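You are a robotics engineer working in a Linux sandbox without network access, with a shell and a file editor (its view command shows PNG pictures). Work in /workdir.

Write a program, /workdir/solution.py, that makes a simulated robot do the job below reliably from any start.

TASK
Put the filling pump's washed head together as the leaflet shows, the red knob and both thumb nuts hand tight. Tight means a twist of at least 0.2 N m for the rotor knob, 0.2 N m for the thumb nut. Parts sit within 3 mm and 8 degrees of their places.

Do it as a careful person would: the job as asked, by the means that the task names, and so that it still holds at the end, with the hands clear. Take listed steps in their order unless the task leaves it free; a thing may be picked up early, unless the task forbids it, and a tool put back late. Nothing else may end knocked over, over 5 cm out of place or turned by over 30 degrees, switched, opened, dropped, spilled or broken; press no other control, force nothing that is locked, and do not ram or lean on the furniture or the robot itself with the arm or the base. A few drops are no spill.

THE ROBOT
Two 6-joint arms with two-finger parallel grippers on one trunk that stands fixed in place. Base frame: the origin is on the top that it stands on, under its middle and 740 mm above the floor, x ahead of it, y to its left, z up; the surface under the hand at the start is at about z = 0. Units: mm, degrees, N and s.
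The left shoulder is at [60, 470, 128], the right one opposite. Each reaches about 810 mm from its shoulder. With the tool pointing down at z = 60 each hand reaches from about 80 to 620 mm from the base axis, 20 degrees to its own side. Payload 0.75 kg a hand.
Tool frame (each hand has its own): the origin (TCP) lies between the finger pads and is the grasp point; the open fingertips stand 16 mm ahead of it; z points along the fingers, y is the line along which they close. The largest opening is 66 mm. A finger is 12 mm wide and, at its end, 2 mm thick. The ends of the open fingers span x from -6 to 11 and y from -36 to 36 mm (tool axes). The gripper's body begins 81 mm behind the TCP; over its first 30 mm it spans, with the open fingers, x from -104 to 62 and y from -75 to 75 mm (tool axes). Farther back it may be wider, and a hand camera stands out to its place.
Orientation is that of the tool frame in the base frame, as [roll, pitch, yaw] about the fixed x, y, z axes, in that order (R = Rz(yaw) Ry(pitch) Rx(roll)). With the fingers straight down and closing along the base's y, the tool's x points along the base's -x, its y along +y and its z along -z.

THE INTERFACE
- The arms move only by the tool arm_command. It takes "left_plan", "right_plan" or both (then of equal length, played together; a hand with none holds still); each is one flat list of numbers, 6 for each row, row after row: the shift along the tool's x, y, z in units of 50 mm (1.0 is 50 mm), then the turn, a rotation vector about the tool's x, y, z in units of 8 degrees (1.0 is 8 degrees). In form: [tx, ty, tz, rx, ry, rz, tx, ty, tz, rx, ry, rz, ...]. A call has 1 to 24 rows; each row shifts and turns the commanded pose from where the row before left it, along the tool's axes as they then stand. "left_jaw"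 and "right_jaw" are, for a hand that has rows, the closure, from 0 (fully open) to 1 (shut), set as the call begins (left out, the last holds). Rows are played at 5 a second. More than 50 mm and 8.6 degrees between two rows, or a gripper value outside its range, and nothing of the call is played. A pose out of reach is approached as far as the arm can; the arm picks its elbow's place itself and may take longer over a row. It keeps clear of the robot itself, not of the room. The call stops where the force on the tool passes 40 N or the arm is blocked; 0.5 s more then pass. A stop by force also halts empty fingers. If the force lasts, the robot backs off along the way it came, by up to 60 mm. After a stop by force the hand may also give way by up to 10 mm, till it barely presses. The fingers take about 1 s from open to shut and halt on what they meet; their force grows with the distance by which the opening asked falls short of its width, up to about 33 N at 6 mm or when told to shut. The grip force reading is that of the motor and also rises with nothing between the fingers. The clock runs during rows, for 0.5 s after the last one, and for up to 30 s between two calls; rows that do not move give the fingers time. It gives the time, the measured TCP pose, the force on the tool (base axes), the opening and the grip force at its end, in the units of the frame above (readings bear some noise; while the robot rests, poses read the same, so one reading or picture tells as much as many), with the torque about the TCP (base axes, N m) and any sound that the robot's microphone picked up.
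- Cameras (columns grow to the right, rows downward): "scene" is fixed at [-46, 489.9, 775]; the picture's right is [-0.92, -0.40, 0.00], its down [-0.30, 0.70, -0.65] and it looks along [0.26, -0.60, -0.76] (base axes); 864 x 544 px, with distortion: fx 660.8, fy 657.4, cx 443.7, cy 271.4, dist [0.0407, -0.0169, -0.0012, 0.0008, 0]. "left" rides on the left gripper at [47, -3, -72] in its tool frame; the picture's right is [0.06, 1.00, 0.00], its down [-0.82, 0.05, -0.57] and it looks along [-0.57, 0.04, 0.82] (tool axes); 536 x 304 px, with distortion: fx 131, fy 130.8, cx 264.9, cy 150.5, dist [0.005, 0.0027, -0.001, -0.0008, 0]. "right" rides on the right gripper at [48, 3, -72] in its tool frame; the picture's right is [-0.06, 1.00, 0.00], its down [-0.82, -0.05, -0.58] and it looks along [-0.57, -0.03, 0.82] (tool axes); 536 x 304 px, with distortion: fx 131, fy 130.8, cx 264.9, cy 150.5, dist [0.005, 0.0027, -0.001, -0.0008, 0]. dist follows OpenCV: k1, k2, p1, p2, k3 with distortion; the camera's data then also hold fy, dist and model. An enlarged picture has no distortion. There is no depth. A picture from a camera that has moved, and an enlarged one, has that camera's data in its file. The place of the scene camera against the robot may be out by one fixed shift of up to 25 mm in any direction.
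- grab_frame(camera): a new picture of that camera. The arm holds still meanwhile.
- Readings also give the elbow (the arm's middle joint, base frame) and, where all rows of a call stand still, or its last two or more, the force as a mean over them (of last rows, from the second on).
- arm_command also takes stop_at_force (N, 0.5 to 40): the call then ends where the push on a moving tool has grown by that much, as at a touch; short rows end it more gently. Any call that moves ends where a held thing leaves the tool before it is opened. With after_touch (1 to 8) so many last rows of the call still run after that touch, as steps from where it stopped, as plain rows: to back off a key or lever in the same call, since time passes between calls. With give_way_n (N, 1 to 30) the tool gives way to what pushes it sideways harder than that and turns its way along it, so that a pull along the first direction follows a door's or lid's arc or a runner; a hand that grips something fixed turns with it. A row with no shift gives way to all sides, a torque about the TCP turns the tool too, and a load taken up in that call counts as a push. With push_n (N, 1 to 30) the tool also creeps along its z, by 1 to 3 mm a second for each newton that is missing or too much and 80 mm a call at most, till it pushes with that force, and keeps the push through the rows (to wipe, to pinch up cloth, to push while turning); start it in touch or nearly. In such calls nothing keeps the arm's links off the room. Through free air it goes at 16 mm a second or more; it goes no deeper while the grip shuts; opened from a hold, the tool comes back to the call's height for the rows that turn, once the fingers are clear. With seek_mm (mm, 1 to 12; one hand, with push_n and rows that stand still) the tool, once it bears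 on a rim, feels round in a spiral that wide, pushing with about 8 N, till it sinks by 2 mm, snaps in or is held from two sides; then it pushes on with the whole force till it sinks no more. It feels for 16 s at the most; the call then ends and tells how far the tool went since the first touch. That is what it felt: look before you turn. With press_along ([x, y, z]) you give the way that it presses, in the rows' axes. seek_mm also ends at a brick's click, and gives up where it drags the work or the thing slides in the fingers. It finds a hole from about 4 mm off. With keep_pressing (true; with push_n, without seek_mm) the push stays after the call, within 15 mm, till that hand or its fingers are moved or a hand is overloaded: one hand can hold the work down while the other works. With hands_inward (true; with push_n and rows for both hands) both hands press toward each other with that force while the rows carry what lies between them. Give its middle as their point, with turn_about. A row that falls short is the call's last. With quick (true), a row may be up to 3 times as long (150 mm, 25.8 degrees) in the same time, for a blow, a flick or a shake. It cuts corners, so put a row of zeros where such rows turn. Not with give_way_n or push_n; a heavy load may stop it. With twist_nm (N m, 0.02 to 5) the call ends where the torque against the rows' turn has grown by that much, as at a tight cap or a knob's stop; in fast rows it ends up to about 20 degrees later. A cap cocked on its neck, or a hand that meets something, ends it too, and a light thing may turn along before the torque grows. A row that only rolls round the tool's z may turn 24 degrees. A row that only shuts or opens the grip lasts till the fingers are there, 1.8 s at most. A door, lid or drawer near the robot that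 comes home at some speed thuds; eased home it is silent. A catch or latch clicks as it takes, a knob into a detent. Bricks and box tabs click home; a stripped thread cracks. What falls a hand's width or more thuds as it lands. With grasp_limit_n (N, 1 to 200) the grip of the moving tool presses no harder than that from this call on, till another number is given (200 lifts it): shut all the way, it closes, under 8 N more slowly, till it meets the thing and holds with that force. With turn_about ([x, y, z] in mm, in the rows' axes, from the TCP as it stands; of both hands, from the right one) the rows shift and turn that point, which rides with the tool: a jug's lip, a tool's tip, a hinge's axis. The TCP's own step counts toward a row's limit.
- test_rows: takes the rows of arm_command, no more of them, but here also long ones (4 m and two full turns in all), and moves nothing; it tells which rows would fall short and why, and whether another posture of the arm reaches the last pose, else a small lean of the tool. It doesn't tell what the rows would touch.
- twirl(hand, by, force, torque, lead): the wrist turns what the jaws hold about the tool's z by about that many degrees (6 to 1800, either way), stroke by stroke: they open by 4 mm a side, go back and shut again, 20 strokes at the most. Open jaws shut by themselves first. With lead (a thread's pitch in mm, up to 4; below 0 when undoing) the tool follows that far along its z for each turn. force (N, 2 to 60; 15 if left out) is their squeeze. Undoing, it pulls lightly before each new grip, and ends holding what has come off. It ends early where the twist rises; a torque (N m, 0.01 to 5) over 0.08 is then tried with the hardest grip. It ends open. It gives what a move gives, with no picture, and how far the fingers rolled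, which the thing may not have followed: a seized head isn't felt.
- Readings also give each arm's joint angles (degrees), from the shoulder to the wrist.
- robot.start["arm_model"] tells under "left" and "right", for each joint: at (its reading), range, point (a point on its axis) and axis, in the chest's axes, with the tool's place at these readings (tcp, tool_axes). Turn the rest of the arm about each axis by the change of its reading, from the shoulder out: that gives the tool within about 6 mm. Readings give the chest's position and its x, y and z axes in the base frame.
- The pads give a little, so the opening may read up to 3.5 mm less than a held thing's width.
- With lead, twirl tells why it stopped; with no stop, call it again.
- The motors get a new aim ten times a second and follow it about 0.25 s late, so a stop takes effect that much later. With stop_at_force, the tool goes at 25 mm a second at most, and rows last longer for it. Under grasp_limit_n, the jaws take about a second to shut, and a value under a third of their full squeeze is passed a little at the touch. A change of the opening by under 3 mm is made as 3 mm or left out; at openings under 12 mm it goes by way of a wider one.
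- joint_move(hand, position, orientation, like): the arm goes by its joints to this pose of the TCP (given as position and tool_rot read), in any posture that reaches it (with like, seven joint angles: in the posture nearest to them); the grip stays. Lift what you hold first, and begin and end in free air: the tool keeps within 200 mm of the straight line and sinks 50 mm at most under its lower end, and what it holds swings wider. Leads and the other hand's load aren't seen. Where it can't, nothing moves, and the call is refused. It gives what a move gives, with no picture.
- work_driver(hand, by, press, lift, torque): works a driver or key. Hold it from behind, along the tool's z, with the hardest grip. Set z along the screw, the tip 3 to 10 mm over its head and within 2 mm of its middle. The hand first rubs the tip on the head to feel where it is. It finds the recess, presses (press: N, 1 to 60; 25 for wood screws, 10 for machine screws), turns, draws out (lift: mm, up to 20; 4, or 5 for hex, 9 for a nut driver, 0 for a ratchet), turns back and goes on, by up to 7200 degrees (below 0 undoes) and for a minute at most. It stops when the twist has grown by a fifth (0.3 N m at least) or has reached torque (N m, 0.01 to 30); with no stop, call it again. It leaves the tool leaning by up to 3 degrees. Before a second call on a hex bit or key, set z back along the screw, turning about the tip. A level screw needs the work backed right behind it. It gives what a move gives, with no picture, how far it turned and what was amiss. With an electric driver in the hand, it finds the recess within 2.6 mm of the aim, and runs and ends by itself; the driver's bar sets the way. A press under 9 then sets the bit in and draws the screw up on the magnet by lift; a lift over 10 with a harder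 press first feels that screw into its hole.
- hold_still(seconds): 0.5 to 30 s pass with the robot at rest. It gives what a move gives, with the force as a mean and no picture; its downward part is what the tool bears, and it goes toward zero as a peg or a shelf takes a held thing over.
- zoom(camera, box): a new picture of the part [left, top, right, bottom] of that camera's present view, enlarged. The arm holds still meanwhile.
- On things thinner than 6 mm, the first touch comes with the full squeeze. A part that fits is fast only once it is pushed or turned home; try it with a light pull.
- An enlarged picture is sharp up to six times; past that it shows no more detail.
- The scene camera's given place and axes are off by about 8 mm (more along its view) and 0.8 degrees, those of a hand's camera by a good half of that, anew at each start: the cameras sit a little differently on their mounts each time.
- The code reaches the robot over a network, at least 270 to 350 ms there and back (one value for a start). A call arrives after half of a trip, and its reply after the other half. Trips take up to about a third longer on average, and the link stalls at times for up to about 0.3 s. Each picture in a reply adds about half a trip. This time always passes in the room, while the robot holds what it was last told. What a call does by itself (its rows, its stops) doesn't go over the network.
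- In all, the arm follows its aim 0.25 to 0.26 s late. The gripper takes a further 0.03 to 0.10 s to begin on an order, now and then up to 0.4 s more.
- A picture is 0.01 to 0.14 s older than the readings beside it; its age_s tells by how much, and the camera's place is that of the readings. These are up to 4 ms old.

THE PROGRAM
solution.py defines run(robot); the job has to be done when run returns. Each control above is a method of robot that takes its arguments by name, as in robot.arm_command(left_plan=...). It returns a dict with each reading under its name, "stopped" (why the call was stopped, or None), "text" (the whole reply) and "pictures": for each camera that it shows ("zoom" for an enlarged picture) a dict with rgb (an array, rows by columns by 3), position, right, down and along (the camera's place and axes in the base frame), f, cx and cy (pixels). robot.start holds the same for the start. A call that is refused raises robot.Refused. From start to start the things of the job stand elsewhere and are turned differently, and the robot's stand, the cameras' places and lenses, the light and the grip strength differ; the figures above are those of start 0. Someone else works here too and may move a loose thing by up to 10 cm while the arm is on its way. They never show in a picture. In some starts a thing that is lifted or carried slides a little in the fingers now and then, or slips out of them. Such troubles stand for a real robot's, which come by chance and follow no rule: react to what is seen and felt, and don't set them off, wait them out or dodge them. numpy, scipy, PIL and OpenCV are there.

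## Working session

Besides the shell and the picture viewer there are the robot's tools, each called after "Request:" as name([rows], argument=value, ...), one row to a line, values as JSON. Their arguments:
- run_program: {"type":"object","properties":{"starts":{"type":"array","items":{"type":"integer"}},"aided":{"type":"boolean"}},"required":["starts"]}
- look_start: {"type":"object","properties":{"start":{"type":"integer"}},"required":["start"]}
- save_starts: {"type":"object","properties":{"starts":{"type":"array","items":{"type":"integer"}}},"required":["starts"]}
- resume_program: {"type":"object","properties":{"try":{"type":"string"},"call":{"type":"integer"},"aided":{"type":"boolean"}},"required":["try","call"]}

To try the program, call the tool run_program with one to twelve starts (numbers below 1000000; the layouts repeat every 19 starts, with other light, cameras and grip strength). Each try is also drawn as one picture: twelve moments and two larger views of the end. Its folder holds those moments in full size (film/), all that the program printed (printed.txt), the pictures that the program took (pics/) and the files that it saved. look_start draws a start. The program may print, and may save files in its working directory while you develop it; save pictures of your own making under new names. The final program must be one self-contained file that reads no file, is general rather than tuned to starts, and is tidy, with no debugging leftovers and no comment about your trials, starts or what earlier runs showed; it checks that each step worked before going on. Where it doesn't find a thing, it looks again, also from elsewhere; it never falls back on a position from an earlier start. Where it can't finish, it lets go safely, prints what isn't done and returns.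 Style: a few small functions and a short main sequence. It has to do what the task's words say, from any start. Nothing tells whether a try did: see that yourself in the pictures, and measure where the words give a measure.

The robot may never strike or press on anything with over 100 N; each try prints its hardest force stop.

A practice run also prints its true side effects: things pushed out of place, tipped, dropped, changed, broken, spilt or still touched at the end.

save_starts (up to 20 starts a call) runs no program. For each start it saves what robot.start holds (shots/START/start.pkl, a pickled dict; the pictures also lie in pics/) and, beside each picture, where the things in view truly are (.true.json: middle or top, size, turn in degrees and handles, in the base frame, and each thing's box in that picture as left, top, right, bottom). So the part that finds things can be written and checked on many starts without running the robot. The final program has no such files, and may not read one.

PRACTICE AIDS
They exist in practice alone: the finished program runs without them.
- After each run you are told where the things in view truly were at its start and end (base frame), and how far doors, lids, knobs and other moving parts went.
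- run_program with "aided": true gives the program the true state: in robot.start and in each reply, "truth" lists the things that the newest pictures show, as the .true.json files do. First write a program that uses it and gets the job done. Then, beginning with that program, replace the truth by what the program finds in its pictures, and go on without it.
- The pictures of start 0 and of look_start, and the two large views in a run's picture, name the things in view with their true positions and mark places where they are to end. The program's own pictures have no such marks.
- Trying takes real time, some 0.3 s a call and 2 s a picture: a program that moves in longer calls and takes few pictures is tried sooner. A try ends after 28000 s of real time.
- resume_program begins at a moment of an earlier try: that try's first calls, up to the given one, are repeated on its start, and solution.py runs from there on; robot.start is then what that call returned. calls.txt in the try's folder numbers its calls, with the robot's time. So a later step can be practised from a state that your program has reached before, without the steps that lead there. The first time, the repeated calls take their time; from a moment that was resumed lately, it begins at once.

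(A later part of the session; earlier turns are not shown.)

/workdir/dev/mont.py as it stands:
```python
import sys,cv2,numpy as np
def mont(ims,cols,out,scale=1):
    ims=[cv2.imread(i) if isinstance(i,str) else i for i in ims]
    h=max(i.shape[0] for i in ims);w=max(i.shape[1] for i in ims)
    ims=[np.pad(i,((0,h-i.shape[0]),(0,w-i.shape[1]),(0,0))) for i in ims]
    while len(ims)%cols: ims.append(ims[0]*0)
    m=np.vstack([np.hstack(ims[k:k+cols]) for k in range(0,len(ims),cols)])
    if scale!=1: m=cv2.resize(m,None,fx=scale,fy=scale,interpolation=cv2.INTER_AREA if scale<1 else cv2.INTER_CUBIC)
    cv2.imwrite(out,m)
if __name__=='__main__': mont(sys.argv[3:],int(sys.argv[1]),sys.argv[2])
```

```bash
cd /workdir; cat dev/p7_cell.py dev/p8_work.py dev/hook.py dev/e7.py dev/build.sh dev/off.py
```

```text
# ---------------------------------------------------------------- the table as the robot knows it

TILES = [(x, y, 3) for x in range(30, 480, 70) for y in range(-420, 421, 70)]
LEDGE = [(x, y, DECK) for x in (-55, 0, 55) for y in (-57, 57)]  # where a part can be stood on the pump
OUTLOOKS = [(x, y) for y in (-215, 215) for x in (350, 270, 190, 115)]
MORE_OUTLOOKS = [(350, 0), (260, 0), (170, 0), (330, 400), (230, 400), (330, -400), (230, -400)]


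class Cell:
    def __init__(self, robot):
        self.robot, self.arms = robot, [Arm(robot, "right"), Arm(robot, "left")]
        self.pump, self.board, self.loose, self.fitted = None, [], [], []
        self.lost_at = None

    def head(self):
        """The pump's posts and what has been fitted to them, in the pump's frame."""
        return [(POSTS, pose())] + [thing.solid for thing in self.fitted]

    def solids(self, but=None):
        built = [(model, self.pump @ X) for model, X in [(BODY, pose())] + self.head()]
        return built + self.board + [thing.solid for thing in self.loose if thing is not but]

    def obstacles(self, but):
        """All that the hand must keep clear of; the leaflet leans somewhere behind the pump and the parts."""
        foot = max(self.pump[0, 3] + 140, 370, *(thing.points[:, 0].max() + 20 for thing in self.loose))
        return self.solids(but) + [(STANDS, pose()), (WALL, pose((foot, 0, 0), (0, 20, 0)))]

    def use(self, arm):
        """Get the other arm out of this one's way."""
        for other in self.arms:
            if other is not arm:
                other.park()
        return arm

    def find_pump(self):
        for arm in self.arms:
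            arm.relax()
            arm.find_fingers()
            arm.park()
        self.pump = calibrate(self.arms, locate_pump(self.robot)[0][0])

    def find_board(self):
        arm = self.use(self.arms[1])
        arm.travel(pose((215, 215, 270)) @ DOWN)
        view = arm.look([(60, 50, 0), (60, 380, 0), (440, 215, 0)])
        guesses = spread(pose((250, 215, 0)), range(-105, 106, 30), yaws=range(-18, 19, 3))
        X, score = match(view, BOARD, guesses, 17, 2.0, self.solids(), (9, 1, 0.2, 3), keep=12)[0]
        self.board = [(BOARD, pose((*X[:2, 3], 0), UP * turn_of(X)[2]))] * bool(score > 0.35)

    def scan(self, x, y, kinds):
        """The parts of these kinds that a hand sees from high over that place."""
        arm = self.use(self.arms[int(y >= 0)])
        arm.travel(pose((x, y, TRAVEL_HEIGHT)) @ DOWN, 66)
        view = arm.look([(x - 100, y - 180, 10), (x - 100, y + 180, 10), (x + 70, y, 10)], 2)
        spots = np.vstack([TILES, carry(self.pump, LEDGE + [(-45, 0, DECK), (45, 0, DECK)])])
        return [thing for kind in kinds for thing in search(view, kind, spots, 40, [(BODY, self.pump)])]

    def survey(self):
        self.loose = sift([thing for x, y in OUTLOOKS for thing in self.scan(x, y, KINDS)], [], SEQUENCE)

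    def find(self, kind):
        """A loose part of this kind; if none is known, it is looked for, first where it was lost."""
        outlooks = OUTLOOKS + MORE_OUTLOOKS
        if self.lost_at is not None:
            outlooks = [np.clip(self.lost_at[:2], (150, -330), (350, 330))] + sorted(
                outlooks, key=lambda at: norm(at - self.lost_at[:2]))
        for x, y in outlooks:
            if not any(thing.kind is kind for thing in self.loose):
                self.loose = sift(self.scan(x, y, [kind]), self.loose, SEQUENCE[len(self.fitted):])
        for thing in self.loose:
            if thing.kind is kind:
                return thing
        raise Trouble(f"no {kind.name} was found")

    def lose(self, thing):
        self.loose.remove(thing)
        self.lost_at = thing.middle


# ---------------------------------------------------------------- taking a part

def spot_of(cell, kind):
    """Where on the pump the next part of this kind goes."""
    count = sum(thing.kind is kind for thing in cell.fitted)
    return pose((*{ROLLER: PINS, NUT: STUDS}.get(kind, [(0, 0)])[count], kind.seat))


def clearings(thing, obstacles):
    """Poses on the bare table near a lying part, each with a cost for the lack of room round it."""
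    spots = np.array([(x, y, 3) for x in range(110, 400, 25) for y in range(-40, 320, 25)])
    room = np.min([model.distance(carry(inv(X), spots)) + 30 * (model is BOARD) for model, X in obstacles], 0)
    lying = pose(UP * thing.kind.width / 2) @ about("y", -90) @ pose(-thing.kind.model.middle)
    return [(20 - room[i] / 10, pose(spots[i] * [1, 1, 0], UP * yaw) @ lying)
            for i in np.argsort(-room)[:4] for yaw in ANY[::2]]


def choose(cell, thing):
    """Plan to fit a part at once if that goes well; else to stand it on the pump, or to lay it where there is room."""
    kind, obstacles = thing.kind, cell.obstacles(but=thing)
    steepest = 4 if kind.screwed else 30
    seats = [(0, cell.pump @ spot_of(cell, kind) @ about("z", yaw)) for yaw in kind.fits]
    plans = [replace(best_plan(cell.arms, thing, seats, kind.entry - kind.seat + HOVER,
                               lambda lean: (lean / 15) ** 2 if lean <= steepest else np.inf, obstacles), final=True)]
    if plans[0].cost > 6 and len(kind.fits) > 1:
        ledges = [(6, cell.pump @ pose(at, UP * yaw)) for at in LEDGE for yaw in ANY[::2] if kind is not NUT or at[1] < 0]
        plans.append(best_plan(cell.arms, thing, ledges, 20, lambda lean: 0 if lean < 75 else np.inf, obstacles))
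    if min(plan.cost for plan in plans) > 25 and tilt_of(thing.pose) > 60:
        plans.append(best_plan(cell.arms, thing, clearings(thing, obstacles), 20, lambda lean: 0, obstacles))
    plan = min(plans, key=lambda p: p.cost)
    if plan.arm is None:
        raise Trouble(f"the {kind.name} is out of reach")
    return plan


def inspect(arm, thing, blockers, reach):
    """A close look at a part that should be within reach mm of its known pose. Gives the part as it is seen."""
    view = arm.look(thing.points, reach)
    leans = [(0, 0, 0), swing(thing.pose[:3, 2], UP)] + [18 * T[:3, 0] for T in rests(QUARTERS)]
    guesses = [moved(thing.pose, UP * z, lean, thing.middle) for z in (-4, 0, 4) for lean in leans]
    return Thing(thing.kind, *match(view, thing.kind.model, guesses, reach, 0.6, blockers, (5, 5, 12, 12), keep=8)[0])


def approach(cell, thing):
    """Hover over a part, and look and plan again until the plan holds."""
    plan = choose(cell, thing)
    for _ in range(4):
        cell.use(plan.arm).travel(moved(plan.start @ plan.grasp.tool, UP * 30), plan.grasp.width + SPARE)
        seen = inspect(plan.arm, thing, cell.solids(but=thing), 15)
        if seen.score < 0.5:
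            cell.lose(thing)
            raise Trouble(f"the {thing.kind.name} isn't where it was")
        thing.pose = seen.pose
        plan = choose(cell, thing)
        if plan.arm.near(moved(plan.start @ plan.grasp.tool, UP * 30)):
            return plan
    raise Trouble(f"no steady way to grip the {thing.kind.name}")


def in_hand(arm, kind, held, view):
    """The pose of the held part in the tool's frame."""
    guesses = [arm.tool @ moved(held, UP * z, (0, lean, 0), carry(held, kind.hold)) for z in (-3, 0, 3) for lean in (-8, 0, 8)]
    X, score = match(view, kind.model, guesses, 6, 0.4, [], (4, 4, 8, 8), keep=5)[0]
    if score < 0.4:
        raise Trouble(f"the {kind.name} isn't seen in the hand")
    return inv(arm.tool) @ X


def pick(cell, thing, plan):
    """Grip and lift a part. Gives its pose in the tool's frame."""
    arm, T = plan.arm, plan.start @ plan.grasp.tool
    arm.move(moved(T, UP * 25), moved(T, UP * 14), step=6, gap=plan.grasp.width + SPARE)
    arm.move(moved(T, UP * 6), step=4)
    arm.settle(T, 1.5, 2, 3)
    held = inv(arm.tool) @ plan.start
    held[1, 3] -= carry(held, thing.kind.hold)[1]
    arm.grip(0)
    if abs(arm.gap + 1 - plan.grasp.width) > 3:
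        raise Trouble(f"the {thing.kind.name} wasn't caught")
    cell.lose(thing)
    arm.rise(35)
    return in_hand(arm, thing.kind, held, arm.look(carry(arm.tool @ held, thing.kind.model.points), 6))


def let_go(arm, width, lift):
    arm.grip(width + 6)
    arm.rise(lift)
    arm.relax()


def set_down(cell, kind, held, plan):
    arm = plan.arm
    arm.travel(moved(plan.goal, UP * 20) @ inv(held))
    held = in_hand(arm, kind, held, arm.look(carry(arm.tool @ held, kind.model.points), 6))
    for height in (10, 4, 0, -2):
        if (arm.tool @ held - plan.goal)[2, 3] > 0:
            arm.move(moved(plan.goal, UP * height) @ inv(held), step=4)
    cell.loose.insert(0, Thing(kind, plan.goal))
    let_go(arm, plan.grasp.width, 35)


def fetch(cell, kind):
    """Take a part of this kind in a grip in which it can be fitted. Gives the plan and the part's pose in the hand."""
    for _ in range(4):
        thing = cell.find(kind)
        plan = approach(cell, thing)
        held = pick(cell, thing, plan)
        if plan.final:
            return plan, held
        set_down(cell, kind, held, plan)
    raise Trouble(f"no good grip on the {kind.name}")


# ---------------------------------------------------------------- fitting a part

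class Fitting:
    """A held part on its way onto its guides."""

    def __init__(self, cell, kind, plan, held):
        self.cell, self.kind, self.arm, self.held = cell, kind, plan.arm, held
        self.pump, self.spot = cell.pump, inv(cell.pump) @ plan.goal
        self.entry = kind.entry - kind.seat

    def tool_at(self, height):
        return moved(self.pump @ self.spot, UP * height) @ inv(self.held)

    @property
    def height(self):
        """How far the part is over its seat."""
        return (self.arm.tool @ self.held - self.pump @ self.spot)[2, 3]

    def look(self):
        """Measure the held part and the pump in one picture."""
        arm, model, head = self.arm, self.kind.model, Group(self.cell.head())
        view = arm.look(np.vstack([carry(arm.tool @ self.held, model.points), carry(self.pump, head.points)]), 4)
        self.held = in_hand(arm, self.kind, self.held, view)
        pump, score = match(view, head, [self.pump], 5, 0.6, [(model, arm.tool @ self.held)], (2, 2, 0.3, 0.5))[0]
        if score > 0.45:
            self.pump = pump

    def line_up(self):
        self.arm.travel(self.tool_at(self.entry + HOVER))
        self.look()
        self.arm.move(self.tool_at(self.entry + 6), step=4)
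        self.look()
        self.arm.settle(self.tool_at(self.entry + 3), 0.7, 2.5, 5)

    def lower(self, to=0):
        """Go down step by step. Tells whether the part got there without being held up."""
        aim = self.height
        while self.height > to + 1 and aim > to - 4:
            aim = max(aim - (4 if aim > self.entry - 6 or aim < to + 8 else 7), to - 4)
            self.arm.move(self.tool_at(aim), step=4)
            if self.height > aim + 7 or self.arm.reply[self.arm.side + "_contact_force"][2] > 12:
                break
        return self.height < to + 2.5

    def seek(self):
        """Feel round for the way in."""
        with suppress(Trouble):
            self.arm.command(np.zeros((2, 6)), push_n=6, seek_mm=3, press_along=(-UP @ self.arm.tool[:3, :3]).tolist())
        self.arm.aim = self.arm.reading

    def slide_on(self):
        for _ in range(3):
            self.line_up()
            if self.lower():
                return
            self.seek()
            if self.lower():
                return
            self.arm.rise(self.entry + HOVER - self.height)
            self.arm.relax()
        raise Trouble(f"the {self.kind.name} doesn't go on")

    def screw_on(self):
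        raise Trouble("todo")

    def check(self):
        """Look whether the part that was let go sits in its place."""
        seen = inspect(self.arm, Thing(self.kind, self.pump @ self.spot), self.cell.solids(), 8)
        miss = inv(self.pump @ self.spot) @ seen.pose
        if seen.score < 0.45 or norm(miss[:3, 3]) > 3 or tilt_of(miss) > 6:
            self.cell.loose[:0] = [seen] * bool(seen.score > 0.45)
            raise Trouble(f"the {self.kind.name} doesn't sit in its place")
        self.cell.fitted.append(Thing(self.kind, self.spot))


def fit(cell, kind):
    plan, held = fetch(cell, kind)
    fitting = Fitting(cell, kind, plan, held)
    if kind.screwed:
        fitting.screw_on()
    else:
        fitting.slide_on()
    let_go(plan.arm, plan.grasp.width, fitting.entry + 20)
    fitting.check()


def recover(cell):
    for arm in cell.arms:
        if arm.tool[2, 3] < TRAVEL_HEIGHT - 30:
            arm.grip(min(arm.gap + 8, 66))
            arm.rise(40)
        arm.relax()


def run(robot):
    cell = Cell(robot)
    cell.find_pump()
    cell.find_board()
    cell.survey()
    assemble(cell)


def assemble(cell):
    for kind in SEQUENCE[len(cell.fitted):]:
        for attempt in range(4):
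            try:
                fit(cell, kind)
                break
            except Trouble as trouble:
                print(trouble)
                recover(cell)
        else:
            return


# ================= development hook =================
import pickle as _pk, time as _tm, os as _os
np.set_printoptions(suppress=True, linewidth=220, precision=1)
_LOG = open('log.txt', 'w', buffering=1)
_S = dict(n=0, view=None, img=None, t=0, truth=None, call=0)
_STD = {'t', 'truth', 'chest position', 'chest axes'} | {f'{s}_{k}' for s in ('left', 'right') for k in ('position', 'tool_rot', 'contact_force', 'torque', 'finger_gap', 'grip_force', 'joint angles', 'elbow', 'mean_force')}
def log(*a): print(*a, file=_LOG)
def _flush():
    if _S['img'] is not None: cv2.imwrite(f"v{_S['n']:03}.jpg", _S['img'], [1, 88])
class _Proxy:
    def __init__(s, r): s._r = r; s.start = r.start; s.Refused = r.Refused; _S['truth'] = r.start.get('truth')
    def __getattr__(s, name):
        f = getattr(s._r, name)
        def call(**k):
            r = f(**k); _S['call'] += 1
            if r.get('truth'): _S['truth'] = r['truth']
            _S['t'] = r.get('t', _S['t'])
            if name != 'zoom':
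                side = k.get('hand') or ('left' if 'left_plan' in k else 'right')
                kk = {a.replace('_plan', '').replace('left', 'L').replace('right', 'R'): (len(b) // 6 if a.endswith('plan') else b) for a, b in k.items() if a != 'press_along'}
                extra = [l for l in r['text'].split('\n') if l.split(':')[0] not in _STD and 'joints allow' not in l and '_mean force' not in l]
                log(f"  #{_S['call']} {_S['t']} {name[:5].replace('arm_c', '')}", *[f'{a}={round(b,2) if isinstance(b,float) else b}' for a, b in kk.items()], '|', r.get(side + '_position'), 'F', r.get(side + '_contact_force'), 'M', r.get(side + '_torque'), 'g', r.get(side + '_finger_gap'), r.get(side + '_grip_force'), 'STOP' if r.get('stopped') else '', ' / '.join(extra)[:400])
            return r
        return call
_View_init = View.__init__
def _vi(s, picture, camera):
    _View_init(s, picture, camera); _flush(); _S['n'] += 1; s.n = _S['n']; _S['view'] = s
    _S['img'] = np.ascontiguousarray(s.rgb[:, :, ::-1]); cv2.putText(_S['img'], str(s.n), (3, 14), 0, .5, (0, 0, 255), 1)
    s.picture = picture
View.__init__ = _vi
_look = Arm.look
def _lk(s, *a, **k):
    v = _look(s, *a, **k)
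    _pk.dump(dict(picture={k: (cv2.imencode('.png', x)[1] if k == 'rgb' else x) for k, x in v.picture.items()}, camera=v.camera, tool=s.tool, gap=s.gap, side=s.side, reading=s.reading, mount=s.mount, truth=_S['truth']), open(f'v{v.n:03}.pkl', 'wb'))
    return v
Arm.look = _lk
_depth = [0]
def _name(m):
    for k, v in globals().items():
        if v is m or (isinstance(v, Kind) and v.model is m): return k
    return type(m).__name__
def _shown(view, model, X, sc, bl):
    if view is _S['view']:
        for u in view.contour(model, X, bl)[1]: cv2.circle(_S['img'], tuple((u * 16).astype(int).tolist()), 10, (0, 255, 255) if sc > .5 else (255, 0, 255), -1, cv2.LINE_AA, 4)
        _flush()
    log(f"    v{view.n} {_name(model)} {sc:.2f} at {carry(X, model.middle)} tilt {tilt_of(X):.1f} yaw {np.degrees(np.arctan2(X[1,0],X[0,0])):.1f}")
_match, _refine = match, refine
def match(view, model, guesses, reach, grain=0.7, blockers=(), *a, **k):
    _depth[0] += 1; out = _match(view, model, guesses, reach, grain, blockers, *a, **k); _depth[0] -= 1
    if not _depth[0]: _shown(view, model, *out[0], blockers)
    return out
def refine(view, model, X, blockers=(), *a, **k):
    out = _refine(view, model, X, blockers, *a, **k)
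    if not _depth[0]: _shown(view, model, *out, blockers)
    return out
_search = search
def search(view, *a):
    _depth[0] += 1; out = _search(view, *a); _depth[0] -= 1
    return out
def ck(cell, name):
    st = dict(pump=cell.pump, board=[X for _, X in cell.board], loose=[(t.kind.name, t.pose) for t in cell.loose], fitted=[(t.kind.name, t.pose) for t in cell.fitted],
              arms=[{k: v for k, v in a.__dict__.items() if k not in ('robot', 'reply')} for a in cell.arms], call=_S['call'])
    _pk.dump(st, open(f'ck_{name}.pkl', 'wb')); log('CHECKPOINT', name, 'call', _S['call'], 't', _S['t'])
def restore(robot, f):
    st = _pk.load(open(f, 'rb')); K = {k.name: k for k in KINDS}; cell = Cell.__new__(Cell); cell.robot = robot; cell.arms = []; cell.lost_at = None; _S['call'] = st['call']
    for d in st['arms']:
        a = Arm.__new__(Arm); a.__dict__.update(d); a.robot = robot; cell.arms.append(a)
        if a.side + '_position' in robot.start: a.note(robot.start)
    cell.pump = st['pump']; cell.board = [(BOARD, X) for X in st['board']]
    cell.loose = [Thing(K[n], X) for n, X in st['loose']]; cell.fitted = [Thing(K[n], X) for n, X in st['fitted']]
    return cell
def show(tag, T): log('   ', tag, T[:3, 3], 'turn', turn_of(T))
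def tr(name): return [(t['centre'], t['tilt'], t['yaw']) for t in _S['truth'] or [] if name.split()[-1] in t['name'].split()[-1]]
def _wrapf(owner, name, before=None, after=None):
    d = owner if isinstance(owner, dict) else None
    f = d[name] if d else getattr(owner, name)
    def g(*a, **k):
        if before: before(*a, **k)
        r = f(*a, **k)
        if after: after(r, *a, **k)
        return r
    if d: d[name] = g
    else: setattr(owner, name, g)
_G = globals()
def _off(f): return inv(f.pump @ f.spot) @ f.arm.tool @ f.held
_wrapf(_G, 'fit', lambda cell, kind: (ck(cell, len(cell.fitted)) if not _os.path.exists(f'ck_{len(cell.fitted)}.pkl') else 0, log('=====', kind.name, _S['t'])))
_wrapf(_G, 'choose', None, lambda p, cell, th: log('  plan', p.arm.side, p.grasp.lean, round(p.cost, 1), 'final' if p.final else p.goal[:3, 3]))
_wrapf(_G, 'pick', lambda cell, th, p: log('  pick', th.middle, round(tilt_of(th.pose)), 'truth', min(tr(th.kind.name), key=lambda t: norm(t[0] - th.middle), default=None)), lambda h, cell, th, p: show('held', inv(p.grasp.tool) @ inv(h)))
_wrapf(Cell, 'survey', None, lambda r, c: [log('  found', t.kind.name, t.middle, round(t.score, 2), round(tilt_of(t.pose))) for t in c.loose])
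_wrapf(Fitting, 'look', None, lambda r, f: log('    held', f.held[:3, 3], round(180 - tilt_of(f.held), 1), 'pump', (inv(f.cell.pump) @ f.pump)[:3, 3], turn_of(inv(f.cell.pump) @ f.pump)))
_wrapf(Fitting, 'line_up', None, lambda r, f: show('lined', _off(f)))
_wrapf(Fitting, 'lower', None, lambda r, f, *a: show(f'lowered {r}', _off(f)))
_wrapf(Fitting, 'seek', None, lambda r, f, *a: show('SOUGHT', _off(f)))
_wrapf(Fitting, 'check', None, lambda r, f: log('  FITTED', f.kind.name, _S['t']))
def _ti(s, *a): Exception.__init__(s, *a); log('  TROUBLE', *a)
Trouble.__init__ = _ti
_run = globals().get('run')
def run(robot):
    t = _tm.time()
    try: (globals().get('experiment') or _run)(_Proxy(robot))
    except Exception as e:
        import traceback; log(traceback.format_exc()); print('CRASH', repr(e))
    finally: _flush(); log('real', round(_tm.time() - t), 'cpu', round(_tm.process_time()))
SEQUENCE_ALL=SEQUENCE
def assemble(cell):
    for kind in SEQUENCE[len(cell.fitted):6]:
        for attempt in range(4):
            try: fit(cell, kind); break
            except Trouble as trouble: recover(cell)
        else: return
    ck(cell,6)
#!/bin/bash
# build.sh [experiment files]: solution.py = parts + hook + experiment ; build.sh final: parts only
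cd /workdir/dev
cat p[0-9]_*.py > main.py
if [ "$1" = final ]; then cp main.py ../solution.py; else cat main.py hook.py "$@" > ../solution.py; fi
python3 -c "import ast;ast.parse(open('/workdir/solution.py').read())" && python3 -c "import main"
import sys,pickle,glob,time,json; sys.path.insert(0,'/workdir/dev')
from main import *
import main
from mont import mont
np.set_printoptions(suppress=True, linewidth=220, precision=1)
NAMES={'pump rotor':ROTOR,'pump roller':ROLLER,'rotor disc':DISC,'rotor knob':KNOB,'tube track':TRACK,'pump cover':COVER,'thumb nut':NUT}
def load(f):
    d=pickle.load(open(f,'rb')); p=dict(d['picture']); p['rgb']=cv2.imdecode(p['rgb'],-1)
    v=View(p,d['camera']); v.d=d
    for o in Fingers(d['gap']).outlines: v.blank(carry(d['tool'],o))
    return v
def truth(s): return json.load(open(f'/workdir/shots/{s%19}/pics/000_scene.true.json'))['things']
def draw(v,items,s=1):
    im=cv2.resize(v.rgb[:,:,::-1],None,fx=s,fy=s,interpolation=cv2.INTER_CUBIC)
    for model,X in items:
        for u in v.contour(model,X)[1]: cv2.circle(im,tuple((((u+.5)*s-.5)*16).astype(int).tolist()),9,(0,255,255),-1,cv2.LINE_AA,4)
    return im
def tguesses(t):
    k=NAMES[t['name']]; c=np.array(t['centre']); base=pose(c,UP*t['yaw'])@pose(-k.model.middle)
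    if t['tilt']<2: return [base]
    if t['tilt']>80: return [pose(c,UP*a)@about('x',90)@pose(-k.model.middle) for a in range(0,360,15)]
    return [moved(base,turn=t['tilt']*np.array([np.cos(a),np.sin(a),0]),pivot=c) for a in np.arange(12)*np.pi/6]
```

```bash
cd /workdir; grep -v '^  #' runs/013_start0/log.txt | cut -c1-170 | head -220
```

```text
    v1 Fingers 0.89 at [281.8 -53.8 252. ] tilt 178.8 yaw -179.7
    v2 Fingers 0.92 at [319.9 268.9 254.4] tilt 179.3 yaw -179.8
    v3 PUMP 0.64 at [233.4 -54.2  83.3] tilt 0.5 yaw -94.1
    v4 POSTS 0.65 at [225.7 -56.7  92.8] tilt 0.1 yaw -95.8
    v5 POSTS 0.74 at [225.2 -56.8  92.4] tilt 0.6 yaw -96.0
    v6 POSTS 0.64 at [223.  -58.   93.7] tilt 0.4 yaw -95.0
    v7 POSTS 0.69 at [223.1 -56.4  94.3] tilt 0.6 yaw -94.5
    v8 POSTS 0.62 at [227.6 -52.7  89.2] tilt 2.1 yaw -95.2
    v9 POSTS 0.63 at [222.3 -55.8  92.9] tilt 0.1 yaw -94.5
    v10 POSTS 0.59 at [222.2 -54.4  92.4] tilt 0.4 yaw -94.1
    v11 POSTS 0.72 at [223.3 -57.9  94.2] tilt 0.3 yaw -94.0
    v12 BOARD 0.54 at [223.3 163.3   8. ] tilt 0.0 yaw 0.3
  found track [ 303.1 -282.2   27.6] 0.85 0
  found cover [ 116.9 -266.7   17.8] 0.8 6
  found disc [332.1  82.9   6.8] 0.76 12
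  found rotor [339.3 193.8  22.7] 0.64 9
  found knob [210.5 120.9  18.4] 0.75 0
  found thumb nut [265.4 126.3  11.2] 0.77 23
  found thumb nut [206.7 268.5   8.3] 0.76 16
  found roller [211.1 190.7  13.9] 0.73 2
  found roller [101.4 124.    8.7] 0.72 88
  found roller [134.9  87.2  13.4] 0.67 2
  found roller [ 99.2 203.3   9.6] 0.65 88
CHECKPOINT 0 call 50 t 140.2
===== rotor 140.2
  plan left 10 3.1 final
    v21 ROTOR 0.12 at [331.6 208.2  18.1] tilt 30.0 yaw -4.0
  TROUBLE the rotor isn't where it was
===== rotor 162.0
  plan left 0 2.8 final
    v23 ROTOR 0.64 at [400.5 210.1  20.6] tilt 0.2 yaw -6.6
  plan left 20 2.2 final
  pick [400.5 210.1  20.6] 0 truth ([400.0, 213.0, 20.0], 0, 83.0)
    v24 ROTOR 0.74 at [397.8 212.   47.7] tilt 0.7 yaw -6.2
    held [0.1 0.1 0.4] turn [ 0.1 -0.1 -0.2]
    v25 ROTOR 0.71 at [223.2 -56.4 146.3] tilt 0.3 yaw 175.9
    v25 Group 0.62 at [223.2 -58.1  93.8] tilt 0.2 yaw -94.4
    held [ 0.8  0.  18.4] 19.8 pump [1.1 0.3 0.5] [-0.1 -0.1 -0.2]
    v26 ROTOR 0.70 at [222.7 -57.8 140.1] tilt 0.3 yaw 175.4
    v26 Group 0.65 at [223.1 -57.9  94. ] tilt 0.1 yaw -94.4
    held [ 0.8 -0.  18.4] 19.8 pump [0.8 0.2 0.8] [-0.1 -0.1 -0.2]
    lined [ 0.5 -0.  55.8] turn [-0.1 -0.2 -0.2]
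    lowered True [0.  0.1 0.8] turn [ 0.3  0.1 -0.2]
    v27 ROTOR 0.79 at [222.7 -57.3  84. ] tilt 0.3 yaw 175.5
  FITTED rotor 215.0
CHECKPOINT 1 call 90 t 215.0
===== roller 215.0
  plan left 10 2.4 final
    v28 ROLLER 0.70 at [212.1 189.7  17.1] tilt 0.5 yaw -0.1
  plan left 10 1.7 final
  pick [212.1 189.7  17.1] 1 truth ([211.0, 192.0, 16.0], 0, -113.0)
    v29 ROLLER 0.66 at [212.  190.4  51.5] tilt 1.3 yaw -0.4
    held [ 0.5 -0.1 -0.1] turn [ 0.  -0.8  0. ]
    v30 ROLLER 0.63 at [220.5 -74.2 126. ] tilt 0.4 yaw 100.8
    v30 Group 0.57 at [222.6 -56.9  93.1] tilt 0.4 yaw -94.5
    held [ 4.4  0.  22.6] 11.2 pump [-0.6 -0.7 -0.2] [-0.2  0.3 -0.3]
    v31 ROLLER 0.68 at [222.  -73.9 120.2] tilt 0.5 yaw 100.8
    v31 Group 0.56 at [222.6 -57.   93. ] tilt 0.5 yaw -94.5
    held [ 4.5 -0.1 22.5] 11.1 pump [-0.8 -0.8 -0.2] [-0.3  0.4 -0.2]
    lined [ 1.6  0.1 30.3] turn [-0.1 -0.1 -0. ]
    lowered True [-1.4  0.2  0.7] turn [-0.2  0.6 -0. ]
    v32 ROLLER 0.61 at [220.7 -75.   86.2] tilt 1.1 yaw 100.6
  FITTED roller 263.5
CHECKPOINT 2 call 122 t 263.5
===== roller 263.5
  plan left 60 13.7 [170.    1.9  62.5]
    v33 ROLLER 0.79 at [102.5 123.    9.5] tilt 92.3 yaw 98.3
  plan left 70 13.5 [170.    1.9  62.5]
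  pick [102.5 123.    9.5] 92 truth ([102.0, 125.0, 8.0], 90, 98.0)
    v34 ROLLER 0.52 at [102.2 123.7  42.6] tilt 90.7 yaw -19.7
    held [-0.1  0.6 -0.3] turn [ 1.   1.6 -2.1]
    v35 ROLLER 0.00 at [ 5829.6  8323.2 -1091.8] tilt 0.4 yaw 55.5
  TROUBLE the roller isn't seen in the hand
===== roller 296.5
  plan right 10 0.7 final
    v36 ROLLER 0.76 at [133.8  89.9  18.6] tilt 0.2 yaw -0.1
  plan right 10 0.0 final
  pick [133.8  89.9  18.6] 0 truth ([135.0, 90.0, 16.0], 0, -170.0)
    v37 ROLLER 0.66 at [130.9  85.2  36.5] tilt 1.9 yaw 0.3
    held [-1.2  0.   2. ] turn [ 0.  -0.3 -0.3]
    v38 ROLLER 0.72 at [241.  -58.6 126.8] tilt 0.2 yaw 56.1
    v38 Group 0.51 at [222.5 -55.7  94.4] tilt 0.6 yaw -94.4
    held [ 2.6 -0.1 19.9] 9.5 pump [-1.6 -1.5  1.2] [-0.6  0.1 -0.2]
    v39 ROLLER 0.73 at [240.7 -56.9 122.8] tilt 0.5 yaw 56.1
    v39 Group 0.52 at [222.5 -56.   94.3] tilt 0.8 yaw -94.4
    held [ 2.6 -0.1 20. ] 9.5 pump [-1.5 -1.6  1. ] [-0.7  0.3 -0.1]
    lined [ 0.6  1.8 34.3] turn [-0.2 -0.7  0.3]
    lowered True [-0.5  0.3  1.1] turn [-0.1 -0.3  0. ]
    v40 ROLLER 0.72 at [240.3 -57.2  87.6] tilt 0.2 yaw 55.6
  FITTED roller 348.2
CHECKPOINT 3 call 175 t 348.2
===== roller 348.2
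  plan left 40 11.3 [ 275.6 -116.2   62.5]
    v41 ROLLER 0.54 at [100.8 202.3   8.2] tilt 90.1 yaw 92.5
  plan left 50 11.4 [ 275.6 -116.2   62.5]
  pick [100.8 202.3   8.2] 90 truth ([100.0, 205.0, 8.0], 90, 92.0)
    v42 ROLLER 0.52 at [100.5 203.   42.9] tilt 89.9 yaw -123.7
    held [ 0.8 -0.1 -0.2] turn [-0.1 -0.1 -0.2]
    v43 ROLLER 0.54 at [ 273.1 -115.1   91.6] tilt 1.0 yaw 55.4
  plan right 10 0.7 final
    v44 ROLLER 0.66 at [ 274.7 -114.    73. ] tilt 0.1 yaw 55.8
  plan right 10 -0.0 final
  pick [ 274.7 -114.    73. ] 0 truth ([276.0, -114.0, 72.0], 180, 34.0)
    v45 ROLLER 0.61 at [ 274.5 -115.4   98.7] tilt 1.0 yaw 55.9
    held [-0.4  0.   0.6] turn [ 0.2  0.1 -0. ]
    v46 ROLLER 0.66 at [223.2 -37.6 123. ] tilt 3.1 yaw 86.2
    v46 Group 0.60 at [222.8 -56.1  94. ] tilt 0.3 yaw -94.4
    held [ 1.  -0.2 24.3] 6.9 pump [-1.2 -0.6  0.7] [-0.3  0.1 -0.2]
    v47 ROLLER 0.68 at [221.7 -36.3 111.8] tilt 1.1 yaw 86.0
    v47 Group 0.57 at [223.1 -55.4  94.1] tilt 0.5 yaw -94.6
    held [ 0.9 -0.2 24.3] 6.9 pump [-1.1 -0.3  0.8] [-0.3 -0.4 -0.3]
    lined [-0.3  2.3 27.4] turn [0.4 0.5 0.2]
    lowered True [ 0.1 -0.2  0.1] turn [ 0.1 -0.3  0.2]
    v48 ROLLER 0.71 at [224.2 -38.5  87.7] tilt 0.1 yaw 85.4
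  FITTED roller 434.2
CHECKPOINT 4 call 227 t 434.2
===== roller 434.2
  plan right 10 3.4 final
    v50 ROLLER 0.78 at [220.9 -75.1  86.9] tilt 0.4 yaw -0.1
  plan right 10 2.3 final
  pick [220.9 -75.1  86.9] 0 truth ([222.0, -74.0, 86.0], 0, -13.0)
    v51 ROLLER 0.62 at [220.6 -76.7 115.3] tilt 2.4 yaw 0.2
    held [ 0.8  0.3 -0.4] turn [ 1.  -1.8  0.1]
    v52 ROLLER 0.70 at [206.2 -56.  125.7] tilt 0.2 yaw -79.4
    v52 Group 0.65 at [222.7 -56.5  94.2] tilt 0.2 yaw -93.9
    held [ 4.6  0.1 22.5] 12.0 pump [-0.8 -0.4  1. ] [-0.2  0.1  0.4]
    v53 ROLLER 0.69 at [205.4 -56.3 119.6] tilt 0.4 yaw -79.4
    v53 Group 0.68 at [222.6 -56.7  94.1] tilt 0.2 yaw -93.8
    held [ 4.7  0.1 22.4] 12.2 pump [-0.6 -0.6  0.9] [-0.2  0.1  0.4]
    lined [ 0.3  1.4 31.3] turn [ 0.1  0.  -0.3]
    lowered True [ 0.1  0.5 -0.2] turn [-0.1  0.1  0.2]
    v54 ROLLER 0.75 at [204.5 -55.3  87.7] tilt 0.2 yaw -78.8
  FITTED roller 482.3
CHECKPOINT 5 call 259 t 482.3
===== disc 482.3
  plan left 10 2.8 final
    v55 DISC 0.82 at [332.4  85.4  11.3] tilt 11.8 yaw -9.0
  plan left 10 0.9 final
  pick [332.4  85.4  11.3] 12 truth ([332.0, 88.0, 10.0], 12, 81.0)
    v56 DISC 0.70 at [330.3  89.1  42.3] tilt 13.4 yaw -9.8
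    held [-0.4 -0.   0.1] turn [-0.5  1.5 -0.8]
    v57 DISC 0.74 at [223.3 -57.1 128.1] tilt 1.2 yaw -93.9
    v57 Group 0.64 at [223.3 -58.1  93.6] tilt 0.1 yaw -94.4
    held [ 2.2 -0.1 18. ] 10.3 pump [0.9 0.4 0.3] [-0.1 -0.  -0.1]
    v58 DISC 0.75 at [222.4 -56.6 122.5] tilt 1.2 yaw -94.2
    v58 Group 0.60 at [223.1 -58.   93.7] tilt 0.2 yaw -94.4
    held [ 2.3 -0.1 18.1] 10.1 pump [0.9 0.1 0.4] [-0.1 -0.1 -0.2]
    lined [-0.8 -1.7 19. ] turn [-1.2 -0.5  0.3]
    lowered True [-0.4  0.1 -1.3] turn [-0.9 -0.7  0.6]
    v59 DISC 0.84 at [222.7 -57.4 101.1] tilt 1.1 yaw -93.6
  FITTED disc 584.7
CHECKPOINT 6 call 298 t 584.7
real 1033 cpu 86
```

```bash
cd /workdir; grep -E '=====|TROUBLE|FITTED|SOUGHT|plan|CHECK|real' runs/013_start2/log.txt | cut -c1-170; ls runs/013_start2 | grep -v '^v'
```

```text
CHECKPOINT 0 call 51 t 144.8
===== rotor 144.8
  plan left 10 2.8 final
  plan left 10 0.0 final
  FITTED rotor 205.1
CHECKPOINT 1 call 86 t 205.1
===== roller 205.1
  plan left 10 2.3 final
  plan left 10 1.7 final
  FITTED roller 246.3
CHECKPOINT 2 call 117 t 246.3
===== roller 246.3
  plan right 10 0.7 final
  plan right 10 -0.0 final
  FITTED roller 287.8
CHECKPOINT 3 call 147 t 287.8
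===== roller 287.8
  plan left 10 1.6 final
  plan left 10 0.9 final
  FITTED roller 331.4
CHECKPOINT 4 call 180 t 331.4
===== roller 331.4
  plan left 60 12.2 [ 172.  -116.9   62.5]
  plan left 60 11.4 [ 172.  -116.9   62.5]
  TROUBLE the roller isn't seen in the hand
===== roller 360.6
  plan right 10 9.6 final
  plan right 10 1.1 final
    SOUGHT [ 1.3  0.8 -0.8] turn [-0.8 -1.3  0.1]
  FITTED roller 451.2
CHECKPOINT 5 call 243 t 451.2
===== disc 451.2
  plan left 0 19.2 final
  plan left 10 0.1 final
  FITTED disc 499.6
CHECKPOINT 6 call 274 t 499.6
real 942 cpu 103
calls.txt
ck_0.pkl
ck_1.pkl
ck_2.pkl
ck_3.pkl
ck_4.pkl
ck_5.pkl
ck_6.pkl
film
film.png
log.txt
pics
printed.txt
solution.py
```

```bash
cd /workdir; awk '/===== roller 263.5/,/===== roller 296.5/' runs/013_start0/log.txt | cut -c1-200; awk '/===== roller 331.4/,/===== disc/' runs/013_start2/log.txt | cut -c1-200 | head -70; python3 dev/mont.py 3 /tmp/m.png runs/013_start0/v03[345].jpg runs/013_start0/v04[239].jpg
```

```text
===== roller 263.5
  plan left 60 13.7 [170.    1.9  62.5]
  #123 270.0  L=20 L_jaw=0.59 | [109.1, 131.6, 59.2] F [1.4, -0.1, 4.1] M [0.23, 0.05, -0.15] g 26.7 0.1  
  #124 271.1  L=1 L_jaw=0.59 | [109.8, 132.3, 45.3] F [0.8, -1.5, 3.8] M [0.27, 0.04, -0.19] g 26.7 0.1  
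    v33 ROLLER 0.79 at [102.5 123.    9.5] tilt 92.3 yaw 98.3
  plan left 70 13.5 [170.    1.9  62.5]
  pick [102.5 123.    9.5] 92 truth ([102.0, 125.0, 8.0], 90, 98.0)
  #126 274.3  L=3 L_jaw=0.59 | [112.2, 130.8, 30.4] F [-0.3, 0.8, 3.8] M [0.27, 0.16, -0.08] g 26.7 0.1  
  #127 275.5  L=1 | [112.6, 129.5, 23.1] F [1.4, -1.1, 3.9] M [0.28, 0.08, -0.19] g 26.7 0.1  
  #128 276.5  L=1 | [112.7, 128.2, 16.4] F [0.6, -1.4, 4.9] M [0.31, 0.07, -0.14] g 26.7 0.0  
  #129 277.6  L=1 | [112.0, 128.8, 16.1] F [1.4, -5.6, -1.4] M [-0.15, -0.21, 0.01] g 26.7 0.1  
  #130 279.7  L=5 L_jaw=1.0 | [111.2, 129.0, 15.8] F [0.6, -2.4, -0.2] M [-0.16, -0.28, -0.01] g 14.7 33.2  
  #131 281.2  L=3 | [111.2, 129.9, 49.2] F [-0.5, -0.3, -7.4] M [-0.24, -0.05, 0.12] g 14.7 32.9  
    v34 ROLLER 0.52 at [102.2 123.7  42.6] tilt 90.7 yaw -19.7
    held [-0.1  0.6 -0.3] turn [ 1.   1.6 -2.1]
  #133 287.5  L=24 | [164.2, 17.6, 191.8] F [1.6, -2.0, 3.2] M [0.07, 0.06, -0.32] g 14.7 32.8  
  #134 289.0  L=3 | [173.1, 15.1, 106.2] F [1.9, -0.3, 3.2] M [-0.03, 0.14, -0.27] g 14.7 33.0  
  #135 290.1  L=1 | [173.3, 14.5, 93.0] F [1.7, -0.7, 3.0] M [-0.04, 0.1, -0.32] g 14.7 32.9  
    v35 ROLLER 0.00 at [ 5829.6  8323.2 -1091.8] tilt 0.4 yaw 55.5
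  TROUBLE the roller isn't seen in the hand
  #137 291.8 joint hand=right position=[301.9, -402.6, 197.7] orientation=[-179.3, -0.4, 177.8] like=[16.0, -19.6, 0.0, 116.0, -0.6, 84.3, 18.3] | [302.0, -402.4, 195.9] F [3.0, 1.1, 3.5] M [-0.07, 0.
  #138 293.9  L=5 L_jaw=0.66 | [173.8, 15.0, 91.7] F [1.3, -0.8, 0.8] M [-0.04, 0.11, -0.26] g 22.8 0.1  
  #139 295.4  L=3 | [174.2, 15.5, 127.4] F [0.4, -1.5, -7.2] M [-0.02, -0.12, 0.28] g 22.8 0.0  
  #140 296.5 joint hand=left position=[174.2, 15.5, 127.4] orientation=[-174.8, 66.3, 58.8] like=[54.0, 17.6, 0.0, 111.4, 80.9, 62.5, -120.9] | [174.2, 15.7, 126.1] F [0.9, -1.2, 4.1] M [-0.1, 0.15, -
===== roller 296.5
===== roller 331.4
  plan left 60 12.2 [ 172.  -116.9   62.5]
  #181 336.6  L=14 L_jaw=0.59 | [112.5, 263.6, 61.3] F [0.5, -1.5, 4.1] M [0.18, 0.04, -0.08] g 26.9 0.1  
  #182 337.6  L=1 L_jaw=0.59 | [113.6, 263.1, 47.6] F [1.0, -1.0, 4.8] M [0.23, 0.13, -0.03] g 26.9 0.0  
    v41 ROLLER 0.75 at [110.4 269.5   8.5] tilt 88.3 yaw 51.9
  plan left 60 11.4 [ 172.  -116.9   62.5]
  pick [110.4 269.5   8.5] 88 truth ([108.0, 268.0, 8.0], 90, 52.0)
  #184 340.3  L=2 L_jaw=0.59 | [116.2, 262.8, 31.9] F [0.4, -2.3, 3.9] M [0.24, 0.2, 0.01] g 26.9 0.0  
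  #185 341.3  L=1 | [117.1, 263.0, 23.5] F [1.5, -1.1, 3.9] M [0.23, 0.17, -0.01] g 26.9 0.0  
  #186 342.3  L=1 | [117.5, 263.2, 17.1] F [0.6, -2.9, 4.2] M [0.21, 0.17, -0.01] g 26.9 0.1  
  #187 343.4  L=1 | [117.0, 264.2, 16.0] F [1.2, 0.3, 2.6] M [-0.2, -0.2, -0.04] g 26.9 0.1  
  #188 344.4  L=1 | [116.9, 264.3, 16.0] F [1.5, -1.0, 3.5] M [-0.22, -0.08, 0.0] g 26.9 0.0  
  #189 346.4  L=5 L_jaw=1.0 | [117.4, 265.0, 15.8] F [2.3, -1.4, 4.8] M [0.16, -0.11, -0.1] g 14.7 32.8  
  #190 347.8  L=3 | [116.5, 264.3, 46.4] F [-0.4, 0.7, -6.6] M [-0.27, -0.09, 0.11] g 14.7 33.7  
    v42 ROLLER 0.65 at [112.2 270.9  39.4] tilt 92.9 yaw -37.0
    held [-1.  -0.1  0.8] turn [-0.7 -3.5 -0.1]
  #192 352.9  L=19 | [168.3, -110.9, 111.1] F [-0.1, -1.4, 3.0] M [0.1, 0.02, 0.29] g 14.7 32.6  
  #193 353.9  L=1 | [169.6, -110.0, 101.7] F [-1.5, -2.5, 3.7] M [0.14, 0.0, 0.32] g 14.7 33.0  left hand out of reach, approached as far as the arm can: row 1 (row 1: the arm would meet the robot's b
    v43 ROLLER 0.05 at [1388.5 -638.9   98.4] tilt 0.8 yaw 155.1
  TROUBLE the roller isn't seen in the hand
  #195 355.5 joint hand=right position=[292.8, -403.8, 198.3] orientation=[-179.4, -3.6, 174.2] like=[15.2, -19.4, 0.0, 115.7, 0.8, 87.3, 20.9] | [292.1, -404.6, 197.7] F [-0.2, -0.4, 3.4] M [0.0, 0.0
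  #196 357.9  L=5 L_jaw=0.66 | [169.4, -109.7, 100.6] F [-0.6, -4.7, 1.4] M [0.09, -0.02, 0.2] g 22.7 0.0  
  #197 359.5  L=4 | [169.3, -110.3, 133.9] F [1.1, -1.5, -6.3] M [-0.14, -0.02, -0.25] g 22.7 0.0  
  #198 360.6 joint hand=left position=[169.3, -110.3, 133.9] orientation=[-179.9, 61.4, 156.9] like=[95.8, 37.8, 0.0, 71.5, -66.4, 66.1, 99.8] | [169.0, -110.2, 129.8] F [0.4, -0.3, 3.1] M [-0.02, -0.
===== roller 360.6
  #199 363.8  L=12 L_jaw=0.0 | [149.0, 266.3, 195.9] F [3.2, -6.7, 2.6] M [-0.23, -0.27, 0.01] g 65.9 0.1  
  #201 366.9  L=4 L_jaw=0.0 | [113.2, 219.1, 195.9] F [-0.2, 7.1, -2.6] M [0.32, -0.02, -0.05] g 65.9 0.1  
  #203 370.1  L=4 L_jaw=0.0 | [185.7, 216.5, 197.8] F [-4.2, 6.0, -4.0] M [0.23, -0.01, 0.0] g 65.9 0.1  
  #205 373.2  L=4 L_jaw=0.0 | [266.2, 214.4, 198.0] F [-5.1, 4.6, -2.6] M [0.22, 0.1, -0.01] g 65.9 0.1  
  #207 376.9  L=7 L_jaw=0.0 | [231.1, 396.3, 199.9] F [6.6, -3.7, 2.3] M [0.0, -0.31, 0.05] g 65.9 0.1  
  #209 380.3  L=7 L_jaw=0.0 | [347.9, 216.3, 200.2] F [-7.8, 6.2, -3.8] M [0.13, -0.02, -0.03] g 65.9 0.1  
  #211 384.1  L=7 L_jaw=0.0 | [331.0, 397.4, 198.1] F [8.8, -2.8, 3.1] M [0.04, 0.32, 0.0] g 65.9 0.1  
  #213 388.8  L=14 L_jaw=0.0 | [167.2, 3.9, 203.5] F [-3.2, 15.5, -7.4] M [-0.23, -0.2, -0.02] g 65.9 0.1  
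  #215 392.5  L=4 L_jaw=0.0 | [258.2, 0.3, 203.0] F [-5.8, 14.7, -6.1] M [-0.18, -0.16, 0.01] g 65.9 0.1  
  plan right 10 9.6 final
  #217 399.3  L=12 | [301.5, 393.9, 199.7] F [7.7, -3.0, 3.8] M [0.02, 0.33, 0.01] g 65.9 0.1  
  #218 403.1  R=15 R_jaw=0.59 | [223.9, -48.6, 138.4] F [4.6, 13.1, 2.2] M [-0.16, -0.05, 0.03] g 26.6 0.1  
  #219 404.2  R=1 R_jaw=0.59 | [224.5, -48.6, 130.8] F [3.0, 7.0, 4.2] M [-0.24, 0.13, -0.01] g 26.6 0.0  
    v53 ROLLER 0.72 at [221.8 -38.5  86.5] tilt 0.4 yaw -0.1
  plan right 10 1.1 final
  pick [221.8 -38.5  86.5] 0 truth ([219.0, -42.0, 86.0], 0, 161.0)
  #221 406.8  R=3 R_jaw=0.59 | [225.4, -45.7, 108.0] F [5.1, 15.5, 0.1] M [-0.24, 0.04, 0.02] g 26.6 0.1  
  #222 407.8  R=1 | [225.1, -46.3, 101.5] F [5.7, 13.9, 1.1] M [-0.26, 0.03, 0.04] g 26.6 0.1  
  #223 409.8  R=5 R_jaw=1.0 | [224.9, -46.3, 101.6] F [2.0, 4.4, -0.4] M [0.05, 0.06, 0.02] g 14.7 32.5  
  #224 411.2  R=3 | [225.2, -47.7, 127.4] F [1.7, 1.9, -6.4] M [0.27, -0.24, 0.01] g 14.7 33.0  
    v54 ROLLER 0.64 at [220.7 -39.6 112.6] tilt 1.1 yaw -0.4
    held [ 0.4  0.1 -1.3] turn [ 0.1  1.1 -0.3]
  #226 415.6  R=15 | [206.9, -71.9, 154.1] F [2.4, 7.2, 2.6] M [-0.12, 0.13, 0.0] g 14.7 32.6  
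  #227 416.6  R=1 | [206.4, -72.9, 142.7] F [1.2, 5.1, 2.9] M [-0.2, 0.13, -0.04] g 14.7 32.9  
    v55 ROLLER 0.66 at [206.4 -59.4 129. ] tilt 1.1 yaw 94.8
    v55 Group 0.46 at [224.5 -56.8  93.4] tilt 0.1 yaw -85.0
    held [ 0.  -0.  24.3] 10.1 pump [-0.3  0.3  0.2] [-0.1 -0.   0.1]
  #229 418.3  R=1 | [204.0, -71.2, 138.7] F [0.4, 3.0, 5.0] M [-0.24, -0.03, -0.08] g 14.7 33.1  
    v56 ROLLER 0.61 at [203.4 -57.7 125.3] tilt 1.0 yaw 95.2
    v56 Group 0.45 at [224.3 -56.8  93.7] tilt 0.2 yaw -85.1
    held [ 0.1  0.  24.3] 10.2 pump [-0.3  0.3  0.2] [-0.1 -0.   0.1]
  #231 419.8  R=1 | [204.7, -71.4, 136.0] F [0.5, 2.3, 4.0] M [-0.2, 0.18, -0.04] g 14.7 32.9  
  #232 420.9  R=1 | [204.4, -71.9, 136.0] F [-1.5, -5.5, -1.6] M [0.25, 0.06, 0.06] g 14.7 33.0  
  #233 421.9  R=1 | [204.8, -71.5, 136.0] F [-0.6, -0.8, 2.1] M [-0.24, 0.18, -0.06] g 14.7 33.1  
  #234 422.9  R=1 | [204.9, -71.5, 136.1] F [0.5, 2.7, 3.3] M [-0.01, -0.09, 0.02] g 14.7 33.3  
  #235 423.9  R=1 | [204.8, -72.2, 135.8] F [-1.1, -4.4, -1.3] M [0.29, -0.18, 0.06] g 14.7 33.3  
    lined [ 0.5  1.8 36.6] turn [-0.2 -0.7  0.2]
  #236 424.9  R=1 | [204.5, -72.8, 137.6] F [-2.6, -7.8, -3.0] M [0.15, -0.15, 0.05] g 14.7 33.1  
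  #237 425.9  R=1 | [204.9, -72.1, 134.6] F [0.7, 3.0, 4.8] M [-0.2, 0.16, -0.03] g 14.7 32.8  
  #238 426.9  R=1 | [204.6, -72.3, 131.9] F [0.6, 1.6, 5.2] M [-0.23, 0.14, -0.06] g 14.7 32.7  
    lowered False [ 0.5  2.  32.8] turn [-0.3 -0.9  0.1]
  #239 446.8  R=2 push_n=6 seek_mm=3 | [205.8, -71.7, 98.2] F [-3.8, -12.1, 10.2] M [0.16, -0.32, 0.08] g 14.7 32.6  the right tool went since the first touch: [0.0, 1.2, -0.2]
    SOUGHT [ 1.3  0.8 -0.8] turn [-0.8 -1.3  0.1]
    lowered True [ 1.3  0.8 -0.8] turn [-0.8 -1.3  0.1]
  #240 448.8  R=5 R_jaw=0.65 | [203.8, -71.3, 91.7] F [-1.3, -5.3, 2.9] M [-0.14, -0.05, 0.04] g 23.0 0.3  
```

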